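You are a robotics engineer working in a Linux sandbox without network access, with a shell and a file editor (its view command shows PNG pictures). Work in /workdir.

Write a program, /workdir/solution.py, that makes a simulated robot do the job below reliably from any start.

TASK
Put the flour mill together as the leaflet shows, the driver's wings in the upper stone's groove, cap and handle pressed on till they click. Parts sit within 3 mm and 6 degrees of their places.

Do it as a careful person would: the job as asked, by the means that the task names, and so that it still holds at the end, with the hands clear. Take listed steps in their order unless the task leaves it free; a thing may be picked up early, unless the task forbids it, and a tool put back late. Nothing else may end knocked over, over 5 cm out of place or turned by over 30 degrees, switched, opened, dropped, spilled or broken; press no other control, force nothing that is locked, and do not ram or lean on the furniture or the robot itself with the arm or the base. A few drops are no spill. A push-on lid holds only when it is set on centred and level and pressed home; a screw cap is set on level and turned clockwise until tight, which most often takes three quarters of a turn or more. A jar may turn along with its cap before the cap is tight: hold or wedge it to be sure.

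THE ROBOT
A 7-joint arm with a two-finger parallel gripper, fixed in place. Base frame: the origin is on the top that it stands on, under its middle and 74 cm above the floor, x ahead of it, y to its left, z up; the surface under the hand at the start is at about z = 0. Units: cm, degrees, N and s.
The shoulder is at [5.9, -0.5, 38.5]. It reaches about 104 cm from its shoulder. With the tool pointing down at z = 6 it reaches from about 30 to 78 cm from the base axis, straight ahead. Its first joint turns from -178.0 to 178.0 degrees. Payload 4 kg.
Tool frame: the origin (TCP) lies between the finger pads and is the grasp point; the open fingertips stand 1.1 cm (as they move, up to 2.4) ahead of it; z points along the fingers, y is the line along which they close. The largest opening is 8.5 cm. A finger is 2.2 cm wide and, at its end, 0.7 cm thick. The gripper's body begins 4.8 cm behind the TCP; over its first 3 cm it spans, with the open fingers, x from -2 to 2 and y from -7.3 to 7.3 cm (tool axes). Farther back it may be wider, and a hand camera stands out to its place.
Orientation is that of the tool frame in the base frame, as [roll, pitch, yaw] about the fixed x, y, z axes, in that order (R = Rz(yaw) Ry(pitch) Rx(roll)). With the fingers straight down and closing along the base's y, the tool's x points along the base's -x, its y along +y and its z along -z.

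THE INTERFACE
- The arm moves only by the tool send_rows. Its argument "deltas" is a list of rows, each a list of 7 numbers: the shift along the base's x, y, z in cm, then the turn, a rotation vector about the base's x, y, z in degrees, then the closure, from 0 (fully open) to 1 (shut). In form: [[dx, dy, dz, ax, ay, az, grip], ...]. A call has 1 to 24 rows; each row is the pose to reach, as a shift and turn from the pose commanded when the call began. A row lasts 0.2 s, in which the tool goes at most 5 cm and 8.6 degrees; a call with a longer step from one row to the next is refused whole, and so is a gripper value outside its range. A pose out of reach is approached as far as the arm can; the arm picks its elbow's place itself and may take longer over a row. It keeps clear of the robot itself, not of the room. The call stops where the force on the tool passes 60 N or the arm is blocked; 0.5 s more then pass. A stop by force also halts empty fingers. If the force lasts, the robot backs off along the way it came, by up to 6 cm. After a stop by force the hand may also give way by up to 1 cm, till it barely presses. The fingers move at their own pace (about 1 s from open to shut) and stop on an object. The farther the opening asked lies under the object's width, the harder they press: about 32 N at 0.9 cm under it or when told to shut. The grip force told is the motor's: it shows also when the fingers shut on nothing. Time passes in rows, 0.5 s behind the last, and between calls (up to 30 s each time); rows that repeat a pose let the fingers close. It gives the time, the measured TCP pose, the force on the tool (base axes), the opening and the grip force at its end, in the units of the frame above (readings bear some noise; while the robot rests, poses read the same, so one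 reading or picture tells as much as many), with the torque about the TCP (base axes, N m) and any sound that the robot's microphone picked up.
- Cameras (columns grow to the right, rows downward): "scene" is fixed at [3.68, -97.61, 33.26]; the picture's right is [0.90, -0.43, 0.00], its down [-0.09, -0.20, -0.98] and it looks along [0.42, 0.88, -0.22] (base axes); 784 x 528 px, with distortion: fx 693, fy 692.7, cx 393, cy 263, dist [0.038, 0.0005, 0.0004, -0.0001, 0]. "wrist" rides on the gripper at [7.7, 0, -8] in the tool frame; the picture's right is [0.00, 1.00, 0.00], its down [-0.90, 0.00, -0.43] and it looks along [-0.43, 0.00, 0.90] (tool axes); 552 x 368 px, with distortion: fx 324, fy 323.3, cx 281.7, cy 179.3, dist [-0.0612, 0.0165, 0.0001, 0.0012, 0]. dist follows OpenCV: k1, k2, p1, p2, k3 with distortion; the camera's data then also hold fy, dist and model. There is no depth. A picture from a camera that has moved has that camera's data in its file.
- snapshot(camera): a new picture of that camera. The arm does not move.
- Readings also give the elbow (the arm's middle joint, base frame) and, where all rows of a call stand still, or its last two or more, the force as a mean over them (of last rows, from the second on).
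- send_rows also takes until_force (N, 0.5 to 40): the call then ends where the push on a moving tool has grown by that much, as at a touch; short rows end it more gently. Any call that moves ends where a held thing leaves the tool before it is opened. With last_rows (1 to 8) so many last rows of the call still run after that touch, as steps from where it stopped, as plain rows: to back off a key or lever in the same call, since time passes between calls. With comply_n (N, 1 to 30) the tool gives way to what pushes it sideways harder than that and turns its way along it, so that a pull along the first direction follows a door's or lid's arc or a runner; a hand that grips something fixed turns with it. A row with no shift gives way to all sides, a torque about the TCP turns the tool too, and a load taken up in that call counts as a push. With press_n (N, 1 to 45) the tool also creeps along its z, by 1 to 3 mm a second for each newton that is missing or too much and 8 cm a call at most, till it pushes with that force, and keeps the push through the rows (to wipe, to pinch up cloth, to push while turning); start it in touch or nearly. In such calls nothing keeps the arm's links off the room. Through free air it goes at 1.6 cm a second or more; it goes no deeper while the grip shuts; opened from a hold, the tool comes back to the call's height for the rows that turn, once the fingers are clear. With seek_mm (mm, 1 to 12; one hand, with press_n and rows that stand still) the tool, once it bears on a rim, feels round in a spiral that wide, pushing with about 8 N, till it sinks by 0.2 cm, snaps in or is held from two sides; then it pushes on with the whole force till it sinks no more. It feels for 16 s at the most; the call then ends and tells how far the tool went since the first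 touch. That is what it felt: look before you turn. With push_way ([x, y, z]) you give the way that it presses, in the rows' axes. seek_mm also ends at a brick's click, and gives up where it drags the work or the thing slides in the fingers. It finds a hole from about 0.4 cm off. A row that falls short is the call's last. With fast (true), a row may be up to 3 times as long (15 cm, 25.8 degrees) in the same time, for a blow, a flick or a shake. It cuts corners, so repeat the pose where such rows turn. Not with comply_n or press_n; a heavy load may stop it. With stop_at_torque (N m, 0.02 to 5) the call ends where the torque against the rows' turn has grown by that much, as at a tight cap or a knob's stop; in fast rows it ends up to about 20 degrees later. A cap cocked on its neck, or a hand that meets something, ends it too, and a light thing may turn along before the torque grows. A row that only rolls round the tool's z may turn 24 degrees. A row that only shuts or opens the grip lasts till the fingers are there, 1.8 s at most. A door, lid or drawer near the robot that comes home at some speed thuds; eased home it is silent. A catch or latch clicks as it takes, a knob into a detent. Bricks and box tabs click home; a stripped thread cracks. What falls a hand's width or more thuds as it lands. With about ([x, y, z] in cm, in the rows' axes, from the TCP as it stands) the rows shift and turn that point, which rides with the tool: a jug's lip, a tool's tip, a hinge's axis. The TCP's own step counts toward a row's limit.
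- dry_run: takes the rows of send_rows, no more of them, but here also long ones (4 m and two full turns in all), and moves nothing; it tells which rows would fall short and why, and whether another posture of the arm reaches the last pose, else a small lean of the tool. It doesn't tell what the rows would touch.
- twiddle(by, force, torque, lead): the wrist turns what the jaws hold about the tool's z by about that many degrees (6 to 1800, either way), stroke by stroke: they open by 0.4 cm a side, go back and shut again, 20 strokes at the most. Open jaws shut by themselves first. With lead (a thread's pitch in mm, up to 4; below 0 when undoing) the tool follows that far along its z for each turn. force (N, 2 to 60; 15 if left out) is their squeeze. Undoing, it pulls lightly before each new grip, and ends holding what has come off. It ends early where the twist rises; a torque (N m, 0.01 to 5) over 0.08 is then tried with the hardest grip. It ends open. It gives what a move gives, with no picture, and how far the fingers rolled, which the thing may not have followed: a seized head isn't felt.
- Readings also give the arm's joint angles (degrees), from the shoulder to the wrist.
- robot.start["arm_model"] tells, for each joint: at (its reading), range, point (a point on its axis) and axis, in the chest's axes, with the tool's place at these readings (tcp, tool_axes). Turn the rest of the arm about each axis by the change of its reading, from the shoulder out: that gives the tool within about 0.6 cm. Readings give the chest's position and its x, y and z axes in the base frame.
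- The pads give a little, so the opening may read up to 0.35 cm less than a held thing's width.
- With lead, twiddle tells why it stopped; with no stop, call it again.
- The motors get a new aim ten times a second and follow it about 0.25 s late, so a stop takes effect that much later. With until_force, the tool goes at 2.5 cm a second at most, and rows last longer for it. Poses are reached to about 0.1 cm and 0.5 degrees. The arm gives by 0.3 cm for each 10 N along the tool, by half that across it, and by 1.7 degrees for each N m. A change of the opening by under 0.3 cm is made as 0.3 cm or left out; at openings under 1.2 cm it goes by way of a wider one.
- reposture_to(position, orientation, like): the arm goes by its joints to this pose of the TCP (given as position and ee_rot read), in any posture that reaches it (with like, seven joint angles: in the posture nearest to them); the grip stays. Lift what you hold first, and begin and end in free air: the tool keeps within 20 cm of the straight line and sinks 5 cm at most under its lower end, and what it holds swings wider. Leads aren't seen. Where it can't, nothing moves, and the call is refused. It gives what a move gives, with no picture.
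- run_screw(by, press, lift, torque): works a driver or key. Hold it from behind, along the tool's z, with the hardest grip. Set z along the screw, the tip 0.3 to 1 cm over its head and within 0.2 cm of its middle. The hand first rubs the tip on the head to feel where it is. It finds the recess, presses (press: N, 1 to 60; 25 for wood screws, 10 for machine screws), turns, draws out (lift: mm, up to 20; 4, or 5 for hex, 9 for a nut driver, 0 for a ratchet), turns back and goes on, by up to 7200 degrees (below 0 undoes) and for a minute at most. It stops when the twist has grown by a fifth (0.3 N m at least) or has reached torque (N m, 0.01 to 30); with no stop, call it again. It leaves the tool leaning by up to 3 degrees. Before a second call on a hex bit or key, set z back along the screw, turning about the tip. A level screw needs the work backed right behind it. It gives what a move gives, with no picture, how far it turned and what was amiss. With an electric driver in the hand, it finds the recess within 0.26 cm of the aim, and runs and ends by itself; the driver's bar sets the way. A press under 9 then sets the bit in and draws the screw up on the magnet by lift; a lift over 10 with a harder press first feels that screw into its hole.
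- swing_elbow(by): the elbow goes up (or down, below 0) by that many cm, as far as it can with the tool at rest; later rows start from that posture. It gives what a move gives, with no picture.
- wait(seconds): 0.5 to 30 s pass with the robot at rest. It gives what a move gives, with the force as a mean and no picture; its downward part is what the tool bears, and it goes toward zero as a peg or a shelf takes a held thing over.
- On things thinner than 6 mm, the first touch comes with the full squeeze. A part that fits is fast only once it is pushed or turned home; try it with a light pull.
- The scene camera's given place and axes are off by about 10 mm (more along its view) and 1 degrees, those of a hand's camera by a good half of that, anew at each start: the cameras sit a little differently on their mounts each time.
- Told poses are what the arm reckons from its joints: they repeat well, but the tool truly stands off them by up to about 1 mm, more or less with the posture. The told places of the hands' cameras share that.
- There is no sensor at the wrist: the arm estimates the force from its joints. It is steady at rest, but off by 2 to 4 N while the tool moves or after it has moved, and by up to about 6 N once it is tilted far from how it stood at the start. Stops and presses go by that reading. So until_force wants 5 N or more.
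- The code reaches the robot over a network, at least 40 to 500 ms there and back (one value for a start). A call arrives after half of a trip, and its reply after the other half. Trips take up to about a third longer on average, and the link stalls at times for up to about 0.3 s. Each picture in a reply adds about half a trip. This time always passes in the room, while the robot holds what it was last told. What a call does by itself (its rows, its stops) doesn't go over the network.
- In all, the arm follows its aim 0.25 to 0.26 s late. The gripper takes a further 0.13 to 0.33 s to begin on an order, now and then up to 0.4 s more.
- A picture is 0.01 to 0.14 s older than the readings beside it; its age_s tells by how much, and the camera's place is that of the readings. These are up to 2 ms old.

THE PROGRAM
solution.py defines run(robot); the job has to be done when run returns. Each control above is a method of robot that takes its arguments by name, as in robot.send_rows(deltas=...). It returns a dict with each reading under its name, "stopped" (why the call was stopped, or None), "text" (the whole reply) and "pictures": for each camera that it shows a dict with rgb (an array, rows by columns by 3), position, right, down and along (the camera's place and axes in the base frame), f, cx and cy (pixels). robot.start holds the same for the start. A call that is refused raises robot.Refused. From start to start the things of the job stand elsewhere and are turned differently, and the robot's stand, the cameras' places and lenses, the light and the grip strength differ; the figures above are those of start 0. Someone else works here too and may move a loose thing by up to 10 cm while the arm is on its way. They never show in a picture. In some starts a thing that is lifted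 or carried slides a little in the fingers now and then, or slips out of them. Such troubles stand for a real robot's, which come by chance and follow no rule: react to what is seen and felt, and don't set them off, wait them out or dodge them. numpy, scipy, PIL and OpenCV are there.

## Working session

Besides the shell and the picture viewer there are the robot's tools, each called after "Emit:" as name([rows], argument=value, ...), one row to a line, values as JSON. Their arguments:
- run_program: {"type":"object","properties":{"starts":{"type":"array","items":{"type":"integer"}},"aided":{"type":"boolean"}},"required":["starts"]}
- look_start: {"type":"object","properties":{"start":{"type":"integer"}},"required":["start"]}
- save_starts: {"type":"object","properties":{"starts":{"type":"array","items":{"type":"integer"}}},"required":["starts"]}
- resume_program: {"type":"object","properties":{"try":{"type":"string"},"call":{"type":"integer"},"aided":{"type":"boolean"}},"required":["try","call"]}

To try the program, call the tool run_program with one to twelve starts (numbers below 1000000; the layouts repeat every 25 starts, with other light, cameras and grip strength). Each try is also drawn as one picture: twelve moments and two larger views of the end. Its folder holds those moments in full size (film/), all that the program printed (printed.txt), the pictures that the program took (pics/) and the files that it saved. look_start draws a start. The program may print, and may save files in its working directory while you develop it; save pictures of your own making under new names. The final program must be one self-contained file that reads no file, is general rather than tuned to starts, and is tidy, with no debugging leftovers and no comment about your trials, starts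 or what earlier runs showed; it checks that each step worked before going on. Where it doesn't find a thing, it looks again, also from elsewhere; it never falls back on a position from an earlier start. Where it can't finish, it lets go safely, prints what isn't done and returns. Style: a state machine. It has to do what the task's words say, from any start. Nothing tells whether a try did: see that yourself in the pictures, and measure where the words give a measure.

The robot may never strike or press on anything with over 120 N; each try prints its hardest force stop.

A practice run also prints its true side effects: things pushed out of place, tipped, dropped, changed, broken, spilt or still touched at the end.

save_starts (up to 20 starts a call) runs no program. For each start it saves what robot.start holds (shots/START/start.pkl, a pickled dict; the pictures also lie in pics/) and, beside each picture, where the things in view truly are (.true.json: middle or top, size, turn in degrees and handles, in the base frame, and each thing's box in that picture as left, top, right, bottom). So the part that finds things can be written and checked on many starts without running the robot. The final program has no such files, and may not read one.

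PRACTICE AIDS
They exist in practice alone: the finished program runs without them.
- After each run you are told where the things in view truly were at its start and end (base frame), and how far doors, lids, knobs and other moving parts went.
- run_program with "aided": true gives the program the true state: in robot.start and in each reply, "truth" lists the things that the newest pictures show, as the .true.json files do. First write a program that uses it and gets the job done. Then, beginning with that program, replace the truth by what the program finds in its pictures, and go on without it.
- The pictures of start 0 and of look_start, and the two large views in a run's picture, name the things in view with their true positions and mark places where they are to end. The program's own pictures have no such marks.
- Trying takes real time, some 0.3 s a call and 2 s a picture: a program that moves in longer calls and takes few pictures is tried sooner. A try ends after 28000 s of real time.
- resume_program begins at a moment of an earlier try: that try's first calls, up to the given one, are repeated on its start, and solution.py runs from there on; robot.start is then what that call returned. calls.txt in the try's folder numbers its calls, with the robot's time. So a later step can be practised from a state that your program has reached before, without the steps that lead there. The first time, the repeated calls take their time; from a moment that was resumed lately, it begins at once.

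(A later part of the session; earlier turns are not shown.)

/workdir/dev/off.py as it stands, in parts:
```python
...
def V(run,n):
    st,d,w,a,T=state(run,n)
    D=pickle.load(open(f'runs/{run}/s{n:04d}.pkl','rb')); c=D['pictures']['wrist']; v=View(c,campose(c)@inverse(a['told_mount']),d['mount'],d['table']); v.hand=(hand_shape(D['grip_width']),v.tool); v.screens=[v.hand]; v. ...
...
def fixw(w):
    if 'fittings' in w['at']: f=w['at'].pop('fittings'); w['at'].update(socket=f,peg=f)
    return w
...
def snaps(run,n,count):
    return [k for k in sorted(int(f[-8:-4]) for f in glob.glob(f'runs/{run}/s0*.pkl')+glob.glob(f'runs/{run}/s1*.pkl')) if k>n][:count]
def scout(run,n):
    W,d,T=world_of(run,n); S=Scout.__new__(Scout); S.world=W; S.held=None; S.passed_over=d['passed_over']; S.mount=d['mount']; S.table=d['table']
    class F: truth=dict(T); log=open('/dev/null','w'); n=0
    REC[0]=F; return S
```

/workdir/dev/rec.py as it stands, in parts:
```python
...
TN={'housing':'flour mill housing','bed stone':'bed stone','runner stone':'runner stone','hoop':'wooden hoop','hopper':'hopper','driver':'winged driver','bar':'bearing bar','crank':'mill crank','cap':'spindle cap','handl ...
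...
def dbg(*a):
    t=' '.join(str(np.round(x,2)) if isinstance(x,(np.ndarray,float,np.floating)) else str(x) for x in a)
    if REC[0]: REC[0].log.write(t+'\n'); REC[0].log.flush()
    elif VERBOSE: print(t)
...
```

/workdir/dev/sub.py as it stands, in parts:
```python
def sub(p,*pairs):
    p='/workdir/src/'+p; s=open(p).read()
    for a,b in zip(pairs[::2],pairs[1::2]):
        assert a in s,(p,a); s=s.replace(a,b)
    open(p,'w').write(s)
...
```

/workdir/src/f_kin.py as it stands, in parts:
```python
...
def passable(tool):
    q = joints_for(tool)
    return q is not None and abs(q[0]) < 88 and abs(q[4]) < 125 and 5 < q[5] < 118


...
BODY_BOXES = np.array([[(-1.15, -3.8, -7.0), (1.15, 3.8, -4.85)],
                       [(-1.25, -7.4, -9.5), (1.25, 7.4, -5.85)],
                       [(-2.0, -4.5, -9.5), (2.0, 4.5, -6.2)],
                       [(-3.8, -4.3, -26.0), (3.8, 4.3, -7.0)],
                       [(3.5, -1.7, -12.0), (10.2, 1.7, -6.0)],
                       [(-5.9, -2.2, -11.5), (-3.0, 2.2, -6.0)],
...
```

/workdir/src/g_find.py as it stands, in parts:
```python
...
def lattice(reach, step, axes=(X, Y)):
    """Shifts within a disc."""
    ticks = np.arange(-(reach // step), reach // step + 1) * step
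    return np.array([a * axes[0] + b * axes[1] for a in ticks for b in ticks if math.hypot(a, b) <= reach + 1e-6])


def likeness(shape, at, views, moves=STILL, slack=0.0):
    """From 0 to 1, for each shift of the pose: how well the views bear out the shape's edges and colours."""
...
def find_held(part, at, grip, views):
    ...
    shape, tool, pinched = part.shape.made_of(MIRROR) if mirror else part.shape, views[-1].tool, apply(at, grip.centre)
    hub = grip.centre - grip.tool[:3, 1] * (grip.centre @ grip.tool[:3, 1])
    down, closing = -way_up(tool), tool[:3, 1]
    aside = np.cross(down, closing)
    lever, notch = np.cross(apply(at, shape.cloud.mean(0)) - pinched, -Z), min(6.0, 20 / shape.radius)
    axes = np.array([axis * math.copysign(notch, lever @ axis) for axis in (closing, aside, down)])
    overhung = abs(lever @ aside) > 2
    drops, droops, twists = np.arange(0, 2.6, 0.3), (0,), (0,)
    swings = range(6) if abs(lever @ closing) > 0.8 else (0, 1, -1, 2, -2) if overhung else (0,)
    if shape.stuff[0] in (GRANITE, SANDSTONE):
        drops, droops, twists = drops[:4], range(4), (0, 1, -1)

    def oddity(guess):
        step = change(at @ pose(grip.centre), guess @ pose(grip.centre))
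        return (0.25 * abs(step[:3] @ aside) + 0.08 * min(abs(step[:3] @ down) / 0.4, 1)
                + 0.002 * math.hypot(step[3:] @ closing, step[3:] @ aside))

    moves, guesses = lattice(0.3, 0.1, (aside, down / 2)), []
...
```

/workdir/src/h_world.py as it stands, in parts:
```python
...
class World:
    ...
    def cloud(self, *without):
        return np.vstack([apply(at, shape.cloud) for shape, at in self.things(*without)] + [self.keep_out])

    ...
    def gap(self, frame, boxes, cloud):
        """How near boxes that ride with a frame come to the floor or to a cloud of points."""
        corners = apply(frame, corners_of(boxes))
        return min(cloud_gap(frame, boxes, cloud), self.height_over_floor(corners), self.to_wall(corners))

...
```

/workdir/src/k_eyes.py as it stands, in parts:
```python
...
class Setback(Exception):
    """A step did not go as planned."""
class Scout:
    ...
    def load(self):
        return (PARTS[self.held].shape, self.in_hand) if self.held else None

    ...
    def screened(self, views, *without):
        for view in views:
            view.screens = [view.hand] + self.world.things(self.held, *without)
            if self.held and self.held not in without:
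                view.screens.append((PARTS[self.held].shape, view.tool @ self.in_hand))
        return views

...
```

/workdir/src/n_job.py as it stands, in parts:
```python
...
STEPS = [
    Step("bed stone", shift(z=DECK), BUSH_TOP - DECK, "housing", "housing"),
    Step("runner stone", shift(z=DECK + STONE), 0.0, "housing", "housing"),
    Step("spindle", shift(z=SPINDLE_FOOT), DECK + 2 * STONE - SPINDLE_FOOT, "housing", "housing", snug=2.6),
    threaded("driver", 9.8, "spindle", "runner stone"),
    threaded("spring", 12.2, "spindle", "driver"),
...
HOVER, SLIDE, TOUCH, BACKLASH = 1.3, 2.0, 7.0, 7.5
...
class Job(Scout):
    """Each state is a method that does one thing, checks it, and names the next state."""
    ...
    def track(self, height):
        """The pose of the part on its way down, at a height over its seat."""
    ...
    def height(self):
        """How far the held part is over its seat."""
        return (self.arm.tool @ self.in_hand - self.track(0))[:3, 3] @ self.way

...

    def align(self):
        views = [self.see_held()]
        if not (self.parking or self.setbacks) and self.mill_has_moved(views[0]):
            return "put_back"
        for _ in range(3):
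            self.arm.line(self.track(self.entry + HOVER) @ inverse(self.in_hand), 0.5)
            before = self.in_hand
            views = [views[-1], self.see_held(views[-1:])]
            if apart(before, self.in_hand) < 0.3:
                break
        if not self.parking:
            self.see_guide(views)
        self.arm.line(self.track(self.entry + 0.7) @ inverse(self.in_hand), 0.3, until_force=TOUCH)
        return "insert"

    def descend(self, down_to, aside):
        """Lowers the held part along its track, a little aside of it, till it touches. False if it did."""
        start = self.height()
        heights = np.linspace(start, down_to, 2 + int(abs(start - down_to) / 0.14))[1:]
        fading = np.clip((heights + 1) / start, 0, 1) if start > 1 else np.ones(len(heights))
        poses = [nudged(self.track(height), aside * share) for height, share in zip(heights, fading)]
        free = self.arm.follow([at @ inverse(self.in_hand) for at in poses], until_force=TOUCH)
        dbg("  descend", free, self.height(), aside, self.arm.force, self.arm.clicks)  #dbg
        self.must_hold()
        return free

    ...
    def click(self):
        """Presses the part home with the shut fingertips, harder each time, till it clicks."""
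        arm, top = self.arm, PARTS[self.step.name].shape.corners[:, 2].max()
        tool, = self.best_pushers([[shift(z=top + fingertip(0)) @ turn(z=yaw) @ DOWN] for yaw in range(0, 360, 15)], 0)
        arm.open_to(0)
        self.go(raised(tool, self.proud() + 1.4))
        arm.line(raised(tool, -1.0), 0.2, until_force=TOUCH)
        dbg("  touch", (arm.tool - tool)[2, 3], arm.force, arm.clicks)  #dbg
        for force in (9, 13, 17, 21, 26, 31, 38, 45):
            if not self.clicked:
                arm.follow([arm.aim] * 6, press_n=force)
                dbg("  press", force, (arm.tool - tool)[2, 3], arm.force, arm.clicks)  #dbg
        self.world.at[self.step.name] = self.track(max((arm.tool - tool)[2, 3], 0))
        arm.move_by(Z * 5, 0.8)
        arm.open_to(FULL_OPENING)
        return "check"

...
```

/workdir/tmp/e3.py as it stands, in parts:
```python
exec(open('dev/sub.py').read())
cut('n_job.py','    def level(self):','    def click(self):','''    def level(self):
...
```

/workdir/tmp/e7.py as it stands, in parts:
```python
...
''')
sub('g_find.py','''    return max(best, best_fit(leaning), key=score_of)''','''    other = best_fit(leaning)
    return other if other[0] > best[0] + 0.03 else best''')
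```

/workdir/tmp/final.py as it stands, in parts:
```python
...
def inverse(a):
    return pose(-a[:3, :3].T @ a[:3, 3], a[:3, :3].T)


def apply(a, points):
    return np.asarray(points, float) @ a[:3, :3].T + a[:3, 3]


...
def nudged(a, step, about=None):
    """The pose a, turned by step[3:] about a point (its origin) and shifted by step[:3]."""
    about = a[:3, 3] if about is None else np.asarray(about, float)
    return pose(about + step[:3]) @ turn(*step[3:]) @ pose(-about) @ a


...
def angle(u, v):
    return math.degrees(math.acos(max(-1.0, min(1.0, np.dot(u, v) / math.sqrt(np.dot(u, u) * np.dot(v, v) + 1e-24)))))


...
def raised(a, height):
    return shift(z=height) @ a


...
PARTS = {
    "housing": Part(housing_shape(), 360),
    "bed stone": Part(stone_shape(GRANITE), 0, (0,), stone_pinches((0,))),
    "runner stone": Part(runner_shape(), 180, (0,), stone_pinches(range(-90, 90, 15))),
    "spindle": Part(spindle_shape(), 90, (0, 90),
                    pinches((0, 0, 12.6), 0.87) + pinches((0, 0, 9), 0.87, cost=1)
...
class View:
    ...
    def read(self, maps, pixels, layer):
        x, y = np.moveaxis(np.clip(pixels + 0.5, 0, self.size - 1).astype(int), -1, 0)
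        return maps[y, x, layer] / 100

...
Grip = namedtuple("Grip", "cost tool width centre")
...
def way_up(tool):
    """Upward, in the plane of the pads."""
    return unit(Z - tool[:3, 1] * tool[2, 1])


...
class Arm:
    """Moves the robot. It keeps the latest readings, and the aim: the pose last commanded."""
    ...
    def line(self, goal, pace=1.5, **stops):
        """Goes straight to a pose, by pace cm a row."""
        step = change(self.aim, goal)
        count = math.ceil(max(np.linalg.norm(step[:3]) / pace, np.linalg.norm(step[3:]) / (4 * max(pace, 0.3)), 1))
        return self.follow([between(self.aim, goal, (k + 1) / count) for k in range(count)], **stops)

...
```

View /workdir/tmp/m.png

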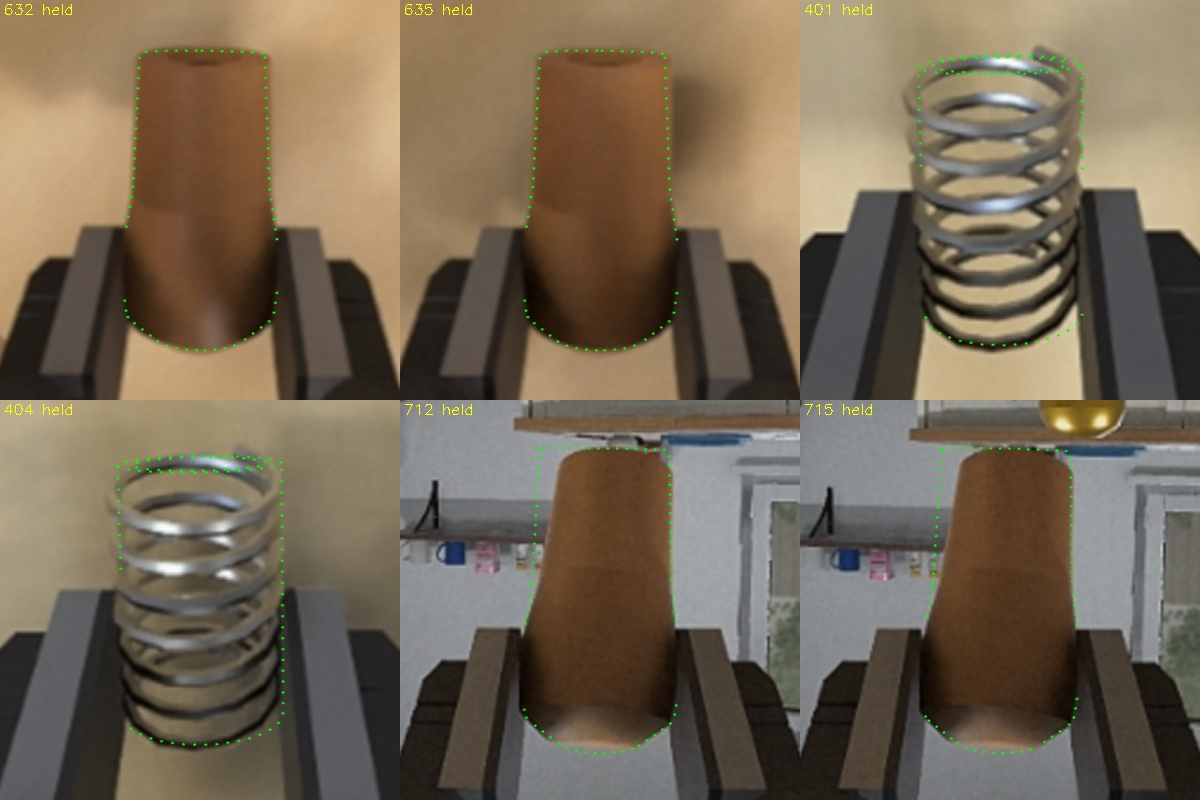

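```bash
cd /workdir; cat > dev/t65.py <<'EOF'
# likeness of a held part against its swing about the closing axis
exec(open('dev/off.py').read())
name=sys.argv[1]; part=PARTS[name]; shape=part.shape
for d in sorted(glob.glob('runs/03[167]_*')+glob.glob('runs/04[4-6]_*')):
    run=d[5:]; cks=sorted(glob.glob(d+'/ck*'))
    for k,f in enumerate(cks[:-1]):
        st,D,w,a,T=pickle.load(open(f,'rb'))
        if st!='align' or D['step'][2][0]!=name: continue
        n0,n1=int(f[-8:-4]),int(cks[k+1][-8:-4]); ns=[n for n in snaps(run,n0,5) if n<=n1]
        if not ns: continue
        grip=Grip(*D['grip'][2]); v=V(run,ns[0]); S=scout(run,ns[0]); S.held=name; views=S.screened([v],name)
        at=v.tool@D['in_hand']; t=v.truth.get(TN[name]); closing=v.tool[:3,1]; down=-way_up(v.tool); aside=np.cross(down,closing); pinched=apply(at,grip.centre)
        moves=lattice(0.3,0.1,(aside,down/2)); L=[]
        for sw in range(-36,37,6):
            L.append(max((likeness(shape,nudged(at,np.r_[down*drop,closing*sw],pinched),views,moves,0.08)-0.25*np.abs(moves@aside)).max() for drop in (0,0.3,0.6,0.9,1.2)))
        lever=np.cross(apply(at,shape.cloud.mean(0))-pinched,-Z)@closing
        print(f'{run:12s}{n0:4d} P{int(D["parking"])} lev{lever:5.1f} tilt {angle(at[:3,2],Z):4.0f}/{t["tilt"] if t else -1:4.0f}',' '.join('%2d'%(100*x) for x in L),'gain %.2f'%(max(L)-L[6]),flush=True)
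EOF
python dev/t65.py handle
```

```text
031_start0   632 P0 lev -0.0 tilt    0/   0 37 41 48 51 55 58 55 51 46 39 37 30 27 gain 0.03
031_start1  1136 P0 lev -0.0 tilt    0/   0 24 22 26 30 45 42 45 28 21 19 17 14 13 gain 0.01
031_start11  639 P1 lev  1.5 tilt   85/  85 29 31 32 36 40 54 57 45 38 29 28 20 24 gain 0.00
031_start11  674 P0 lev -0.0 tilt    0/   1 34 40 43 45 46 48 49 43 37 34 31 28 27 gain 0.00
031_start12  729 P0 lev  0.0 tilt    0/   2 33 36 39 38 39 41 44 38 35 33 29 28 28 gain 0.00
031_start2   679 P0 lev  0.0 tilt    0/   1 47 52 51 51 47 45 43 41 37 31 28 26 26 gain 0.09
031_start3   685 P0 lev -0.0 tilt    0/   0 17 18 22 23 23 29 36 35 37 39 41 41 36 gain 0.05
031_start4   758 P0 lev  0.0 tilt    0/   3 35 36 35 34 31 31 34 33 28 25 24 23 23 gain 0.02
031_start5   640 P0 lev -0.0 tilt    0/   1 29 36 41 44 43 39 40 36 39 35 34 33 31 gain 0.04
031_start6   718 P0 lev -0.0 tilt    0/   0 16 16 14 17 23 27 41 29 24 26 28 29 26 gain 0.00
031_start8   755 P1 lev  1.5 tilt   85/  85 31 37 44 49 51 52 54 48 40 33 25 19 14 gain 0.00
031_start8   844 P0 lev -0.0 tilt    0/   1 43 46 47 45 41 36 35 34 29 26 26 25 25 gain 0.11
031_start9   696 P0 lev  0.0 tilt    0/   1 45 42 39 34 30 28 27 28 27 22 19 20 22 gain 0.18
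036_start1   747 P0 lev  0.0 tilt    0/   4 39 39 43 38 46 45 43 31 27 24 22 23 16 gain 0.03
036_start13  630 P1 lev -1.5 tilt   85/  86 50 55 60 62 64 61 60 57 56 54 47 43 39 gain 0.04
036_start13  668 P0 lev -0.0 tilt    0/   1 48 50 46 43 40 38 39 34 31 28 28 29 26 gain 0.10
036_start16  633 P1 lev  1.5 tilt   85/  85 30 30 34 40 47 54 58 48 45 41 34 32 29 gain 0.00
036_start16  669 P0 lev  0.0 tilt    0/   1 48 51 52 49 46 44 42 40 33 33 30 29 29 gain 0.10
036_start24  821 P1 lev -1.0 tilt   85/  85 34 38 41 44 49 49 51 52 46 49 52 50 36 gain 0.01
036_start24  864 P0 lev  0.0 tilt    0/   1 41 42 41 39 35 36 38 33 33 27 25 22 23 gain 0.04
036_start32  728 P0 lev -0.0 tilt    0/   1 46 49 46 43 39 35 36 36 31 28 27 28 27 gain 0.13
036_start39  769 P0 lev  0.0 tilt    0/   1 40 39 37 35 34 32 35 30 28 25 24 24 23 gain 0.05
036_start44  636 P1 lev  1.5 tilt   85/  85 23 27 30 29 31 39 50 41 36 31 33 39 39 gain 0.00
036_start44  672 P0 lev  0.0 tilt    0/   1 40 48 49 48 47 45 44 40 40 32 28 27 25 gain 0.04
036_start48  673 P0 lev -0.0 tilt    0/   1 36 41 41 40 35 31 32 32 26 25 23 23 23 gain 0.09
036_start50  742 P0 lev -0.0 tilt    0/   1 41 41 41 41 41 39 43 44 33 32 30 28 29 gain 0.02
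036_start58  725 P1 lev  1.5 tilt   85/  85 38 45 48 51 55 57 58 55 47 45 39 35 28 gain 0.00
036_start58  762 P0 lev -0.0 tilt    0/   2 44 51 49 53 52 48 47 45 43 37 34 32 30 gain 0.06
037_start18  755 P0 lev  0.0 tilt    0/   0 26 24 27 26 46 44 51 35 26 23 19 17 15 gain 0.00
044_start28  659 P0 lev -0.0 tilt    0/   1 13 12 12 14 17 25 37 27 25 24 23 21 21 gain 0.00
044_start29  778 P0 lev  0.0 tilt    0/   1 49 52 53 49 44 43 44 37 33 30 28 25 25 gain 0.09
044_start33  664 P1 lev  1.5 tilt   85/  85 29 31 32 35 37 40 41 35 32 30 27 26 26 gain 0.00
044_start33  706 P0 lev -0.0 tilt    0/   2 29 33 37 36 37 37 38 37 36 29 26 25 25 gain 0.00
044_start34  732 P0 lev -0.0 tilt    0/   1 48 46 45 43 38 37 36 36 30 27 26 24 24 gain 0.12
044_start36  766 P1 lev  1.5 tilt   85/  85 28 30 35 36 36 44 50 40 38 39 38 35 28 gain 0.00
044_start36  803 P0 lev -0.0 tilt    0/   1 45 48 50 47 42 41 39 36 32 27 26 26 24 gain 0.12
044_start37  731 P0 lev  0.0 tilt    0/   0 40 46 44 42 40 39 36 34 35 29 28 27 25 gain 0.10
044_start43  693 P0 lev -0.0 tilt    0/   4 22 22 20 28 37 33 38 24 18 16 14 13 12 gain 0.00
044_start46  639 P0 lev  0.0 tilt    0/   1 51 55 55 55 51 51 48 44 40 36 34 33 32 gain 0.07
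044_start47  710 P0 lev  0.0 tilt    0/  27 35 36 37 35 33 35 36 34 28 24 25 25 25 gain 0.01
044_start47  783 P1 lev -0.0 tilt   85/  85 60 60 60 60 60 60 60 60 60 61 60 59 60 gain 0.01
044_start47  822 P0 lev  0.0 tilt    0/   0 40 51 53 55 54 54 52 47 46 38 34 31 29 gain 0.03
044_start57  667 P0 lev -0.0 tilt    1/   1 39 42 42 42 40 39 40 33 31 30 28 28 25 gain 0.02
044_start69  632 P0 lev -0.0 tilt    0/   1 13 15 17 17 22 29 34 27 24 26 17 16 15 gain 0.00
046_start31  735 P0 lev -0.0 tilt    0/   1 13 12 14 17 21 31 44 35 29 28 30 29 27 gain 0.00
```

```bash
cd /workdir; grep -n "def checkpoint" -A14 dev/rec.py; grep -n "def resume" -A28 dev/rec.py; python - <<'EOF'
exec(open('dev/off.py').read())
print({k:round(p.shape.radius,1) for k,p in PARTS.items()})
EOF
```

```text
54:def checkpoint(job,state):
55-    REC[0].log.write(f"  [time] {time.strftime('%T')} cpu {time.process_time():.0f} sim {REC[0].last['t']:.0f} "+' '.join(f'{k} {v:.0f}' for k,v in REC[0].wall.items())+'\n')
56-    d={k:v for k,v in job.__dict__.items() if k not in('arm','world')}
57-    for k,v in d.items():
58-        if isinstance(v,tuple) and hasattr(v,'_fields'): d[k]=('NT',type(v).__name__,tuple(v))
59-    d['shunned']=[]
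60-    w={k:v for k,v in job.world.__dict__.items() if k!='shapes'}; a={k:v for k,v in job.arm.__dict__.items() if k!='robot'}
61-    pickle.dump((state,d,w,a,REC[0].truth),open(f'ck{REC[0].n:04d}.pkl','wb'))
62-def resume(robot):
63-    state,d,w,a,T=pickle.load(open(f'/workdir/runs/{RESUME[0]}/ck{RESUME[1]:04d}.pkl','rb')); robot.n=RESUME[1]; robot.truth={**T,**robot.truth}
64-    robot.start={**robot.start,'pictures':{'wrist':dict(position=X,right=X,down=Y,along=Z)}}
65-    job=Job(robot); job.world.__dict__.update(w); job.arm.__dict__.update(a); job.arm.robot=robot
66-    for k,v in d.items(): setattr(job,k,globals()[v[1]](*v[2]) if isinstance(v,tuple) and len(v)==3 and v[0]=='NT' else v)
67-    job.step=next(s for s in STEPS if s.name==job.step.name) if 'step' in d else STEPS[len(job.done)]
68-    if 'experiment' in globals(): return experiment(job,state)
62:def resume(robot):
63-    state,d,w,a,T=pickle.load(open(f'/workdir/runs/{RESUME[0]}/ck{RESUME[1]:04d}.pkl','rb')); robot.n=RESUME[1]; robot.truth={**T,**robot.truth}
64-    robot.start={**robot.start,'pictures':{'wrist':dict(position=X,right=X,down=Y,along=Z)}}
65-    job=Job(robot); job.world.__dict__.update(w); job.arm.__dict__.update(a); job.arm.robot=robot
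66-    for k,v in d.items(): setattr(job,k,globals()[v[1]](*v[2]) if isinstance(v,tuple) and len(v)==3 and v[0]=='NT' else v)
67-    job.step=next(s for s in STEPS if s.name==job.step.name) if 'step' in d else STEPS[len(job.done)]
68-    if 'experiment' in globals(): return experiment(job,state)
69-    job.run(RESUME[2] if len(RESUME)>2 else state)
70-def dev_run(robot):
71-    import traceback
72-    robot=REC[0]=Rec(robot)
73-    try:
74-        if RESUME: resume(robot)
75-        elif 'dev_main' in globals(): dev_main(robot)
76-        else: Job(robot).run()
77-    except Exception as e:
78-        dbg('!! CRASH',traceback.format_exc()); print('CRASH',repr(e)[:80])
{'housing': np.float64(12.4), 'bed stone': np.float64(5.1), 'runner stone': np.float64(5.1), 'spindle': np.float64(7.8), 'driver': np.float64(3.8), 'spring': np.float64(1.9), 'hoop': np.float64(6.4), 'hopper': np.float64(6.1), 'bar': np.float64(5.9), 'crank': np.float64(5.4), 'cap': np.float64(1.5), 'handle': np.float64(2.5), 'drawer': np.float64(6.1), 'board': np.float64(20.5), 'leaflet': np.float64(26.7)}
```

```bash
cd /workdir; cat >> dev/off.py <<'EOF'
def job_of(f):
    st,d,w,a,T=pickle.load(open(f,'rb')); J=Job.__new__(Job); J.world=World(); J.world.__dict__.update(fixw(w)); J.arm=Arm.__new__(Arm); J.arm.__dict__.update(a)
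    for k,v in d.items(): setattr(J,k,globals()[v[1]](*v[2]) if isinstance(v,tuple) and len(v)==3 and v[0]=='NT' else v)
    J.step=next(s for s in STEPS if s.name==J.step.name); return st,J
EOF
cat > dev/t66.py <<'EOF'
# room for the wrist at the seat, with the in-hand pose as seen
exec(open('dev/off.py').read())
R=[]
for d in sorted(glob.glob('runs/03[1367]_*')+glob.glob('runs/04[4-6]_*')):
    for f in sorted(glob.glob(d+'/ck*')):
        st=pickle.load(open(f,'rb'))[0]
        if st not in('insert','release'): continue
        try: st,J=job_of(f)
        except Exception as e: continue
        tool=J.track(J.drop)@inverse(J.in_hand); cloud=J.world.cloud(J.held)
        R.append((J.world.gap(tool,BODY_BOXES[-1:],cloud),J.world.gap(tool,BODY_BOXES[3:],cloud),J.world.gap(tool,BODY_BOXES[:3],cloud),passable(tool),f[5:-4],st,J.held,J.parking))
print(len(R))
for k in range(3):
    print('--',k)
    for r in sorted(R,key=lambda r:r[k])[:8]: print(np.round(r[:3],2),r[3:])
print([r[4:] for r in R if not r[3]])
EOF
python dev/t66.py
```

```text
0
-- 0
-- 1
-- 2
[]
```

```bash
cd /workdir; sed -i 's/except Exception as e: continue/except ZeroDivisionError: continue/' dev/t66.py; python dev/t66.py 2>&1 | tail -30
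```

```text
Traceback (most recent call last):
  File "/workdir/dev/t66.py", line 8, in <module>
    try: st,J=job_of(f)
              ~~~~~~^^^
  File "<string>", line 49, in job_of
NameError: name 'Job' is not defined
```

```bash
cd /workdir; cat dev/lib.py | head -12; sed -i "1a exec(''.join(l for l in open('src/n_job.py') if not l.rstrip().endswith('#dbg')))" dev/t66.py; sed -i "2{h;d};3{G}" dev/t66.py; head -5 dev/t66.py; python dev/t66.py 2>&1 | tail -30
```

```text
import glob,pickle,os,sys,json,time
for _f in sorted(glob.glob('/workdir/src/[a-m]_*.py')): exec(compile(open(_f).read(),_f,'exec'))
exec(open('/workdir/dev/rec.py').read()); VERBOSE=True
from mont import grid,lab,z as zoom
NOM=pose([7.68,0.01,-8.1],turn(y=-25.5)[:3,:3]@np.array([[0,-1,0],[1,0,0],[0,0,1.]]))
def tool_of(r): return pose(r['position'],Rotation.from_euler('xyz',r['ee_rot'],degrees=True).as_matrix())
def campose(c): return pose(c['position'],np.c_[c['right'],c['down'],c['along']])
TN={'housing':'flour mill housing','bed stone':'bed stone','runner stone':'runner stone','hoop':'wooden hoop','hopper':'hopper','driver':'winged driver','bar':'bearing bar','crank':'mill crank','cap':'spindle cap','handle':'crank handle','spring':'short spring','spindle':'spindle','drawer':'flour drawer','leaflet':'flour mill leaflet','board1':'hopper board','board2':'millstone board'}
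SURVEY=[0,1,2,3,4,6,7,8,9,11]
def load(run):
    out=[];T={}
    for f in sorted(glob.glob(f'/workdir/runs/{run}/s0*.pkl')):
# room for the wrist at the seat, with the in-hand pose as seen
exec(open('dev/off.py').read())
exec(''.join(l for l in open('src/n_job.py') if not l.rstrip().endswith('#dbg')))
R=[]
for d in sorted(glob.glob('runs/03[1367]_*')+glob.glob('runs/04[4-6]_*')):
Traceback (most recent call last):
  File "/workdir/dev/t66.py", line 9, in <module>
    try: st,J=job_of(f)
              ~~~~~~^^^
  File "<string>", line 50, in job_of
TypeError: Hold.__new__() missing 1 required positional argument: 'way'
```

```bash
cd /workdir; sed -i 's/except ZeroDivisionError: continue/except TypeError: continue/' dev/t66.py; python dev/t66.py 2>&1 | tail -30
```

```text
603
-- 0
[-5.25 -5.25  1.18] (np.True_, '036_start1/ck0549', 'release', 'crank', True)
[-5.12 -5.12 -0.18] (np.True_, '036_start1/ck0546', 'insert', 'crank', True)
[2.84 1.02 2.6 ] (np.True_, '044_start57/ck0673', 'insert', 'handle', False)
[2.84 1.02 2.6 ] (np.True_, '044_start57/ck0674', 'release', 'handle', False)
[3. 3. 3.] (np.True_, '036_start1/ck0117', 'insert', 'bed stone', False)
[3. 3. 3.] (np.True_, '036_start1/ck0118', 'release', 'bed stone', False)
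[3. 3. 3.] (np.True_, '036_start1/ck0160', 'insert', 'runner stone', False)
[3. 3. 3.] (np.True_, '036_start1/ck0161', 'release', 'runner stone', False)
-- 1
[-5.25 -5.25  1.18] (np.True_, '036_start1/ck0549', 'release', 'crank', True)
[-5.12 -5.12 -0.18] (np.True_, '036_start1/ck0546', 'insert', 'crank', True)
[3.   0.42 3.  ] (np.True_, '044_start36/ck0865', 'insert', 'drawer', False)
[3.   0.42 3.  ] (np.True_, '044_start36/ck0867', 'release', 'drawer', False)
[3.   0.44 2.73] (np.True_, '036_start39/ck0835', 'insert', 'drawer', False)
[3.   0.44 2.73] (np.True_, '036_start39/ck0837', 'release', 'drawer', False)
[3.   0.54 3.  ] (np.True_, '044_start29/ck0867', 'insert', 'drawer', False)
[3.   0.56 0.75] (np.True_, '036_start50/ck0264', 'release', 'driver', False)
-- 2
[-5.12 -5.12 -0.18] (np.True_, '036_start1/ck0546', 'insert', 'crank', True)
[3.   1.02 0.44] (np.True_, '036_start1/ck0256', 'insert', 'driver', False)
[3.   1.02 0.44] (np.True_, '036_start1/ck0260', 'release', 'driver', False)
[3.   0.78 0.58] (np.True_, '044_start69/ck0251', 'insert', 'driver', False)
[3.   0.78 0.58] (np.True_, '044_start69/ck0255', 'release', 'driver', False)
[3.   2.75 0.6 ] (np.True_, '044_start69/ck0305', 'release', 'spring', False)
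[3.   0.59 0.63] (np.True_, '044_start46/ck0244', 'insert', 'driver', False)
[3.   0.59 0.63] (np.True_, '044_start46/ck0248', 'release', 'driver', False)
[]
```

```bash
cd /workdir; cat > /tmp/e1.py <<'EOF'
exec(open('dev/sub.py').read())
sub('n_job.py', '''    def align(self):
''', '''    def mind_wrist(self):
        """Makes sure that the wrist has room at the seat, with the part as it now sits in the fingers."""
        tool = self.track(self.drop) @ inverse(self.in_hand)
        if self.world.gap(tool, BODY_BOXES[3:], self.world.cloud(self.held)) < -0.3:
            dbg("!! no room for the wrist")  #dbg
            if not self.parking:
                raise Setback("it sits askew in the fingers")
            self.target = self.target._replace(at=self.target.tool @ self.in_hand)

    def hover(self, height, pace, force):
        self.mind_wrist()
        self.arm.line(self.track(self.entry + height) @ inverse(self.in_hand), pace, until_force=force)

    def align(self):
''', '''            self.arm.line(self.track(self.entry + HOVER) @ inverse(self.in_hand), 0.5)
''', '''            self.hover(HOVER, 0.5, 15)
''', '''        self.arm.line(self.track(self.entry + 0.7) @ inverse(self.in_hand), 0.3, until_force=TOUCH)
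''', '''        self.hover(0.7, 0.3, TOUCH)
''', '''        start = self.height()
        heights =''', '''        self.mind_wrist()
        start = self.height()
        heights =''',
'''        arm.line(raised(tool, -1.0), 0.2, until_force=TOUCH)
        dbg("  touch", (arm.tool - tool)[2, 3], arm.force, arm.clicks)  #dbg
        for force in (9, 13, 17, 21, 26, 31, 38, 45):
            if not self.clicked:
''', '''        touched = not arm.line(raised(tool, -1.0), 0.2, until_force=TOUCH)
        dbg("  touch", (arm.tool - tool)[2, 3], arm.force, arm.clicks)  #dbg
        for force in (9, 13, 17, 21, 26, 31, 38, 45):
            if touched and not self.clicked:
''')
sub('g_find.py', '''    swings = range(6) if abs(lever @ closing) > 0.8 else (0, 1, -1, 2, -2) if overhung else (0,)
''', '''    swings = range(6) if abs(lever @ closing) > 0.8 and shape.radius > 3 else (0, 1, -1, 2, -2) if overhung else (0,)
''')
EOF
python /tmp/e1.py; grep -h '^  touch' runs/04[4-6]*/log.txt runs/036*/log.txt | awk '{print $2}' | sort -n | tr '\n' ' '; dev/build.sh 99; rm -rf tmp/src_048; cp -r src tmp/src_048; df -h . | tail -1
```

```text
-1.03 -0.1 -0.08 -0.07 -0.07 -0.07 -0.03 -0.03 -0.03 -0.02 -0.01 -0.01 0.0 0.03 0.03 0.04 0.04 0.04 0.06 0.08 0.09 0.1 0.11 0.11 0.12 0.13 0.13 0.13 0.15 0.15 0.15 0.15 0.16 0.16 0.16 0.16 0.17 0.17 0.17 0.17 0.18 0.18 0.18 0.19 0.19 0.19 0.19 0.19 0.19 0.2 0.2 0.2 0.2 0.21 0.21 0.21 0.21 0.21 0.21 0.22 0.22 0.22 0.24 0.24 0.25 0.27 0.27 lint done
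/dev/vda        252G   14G   68G  17% /
```

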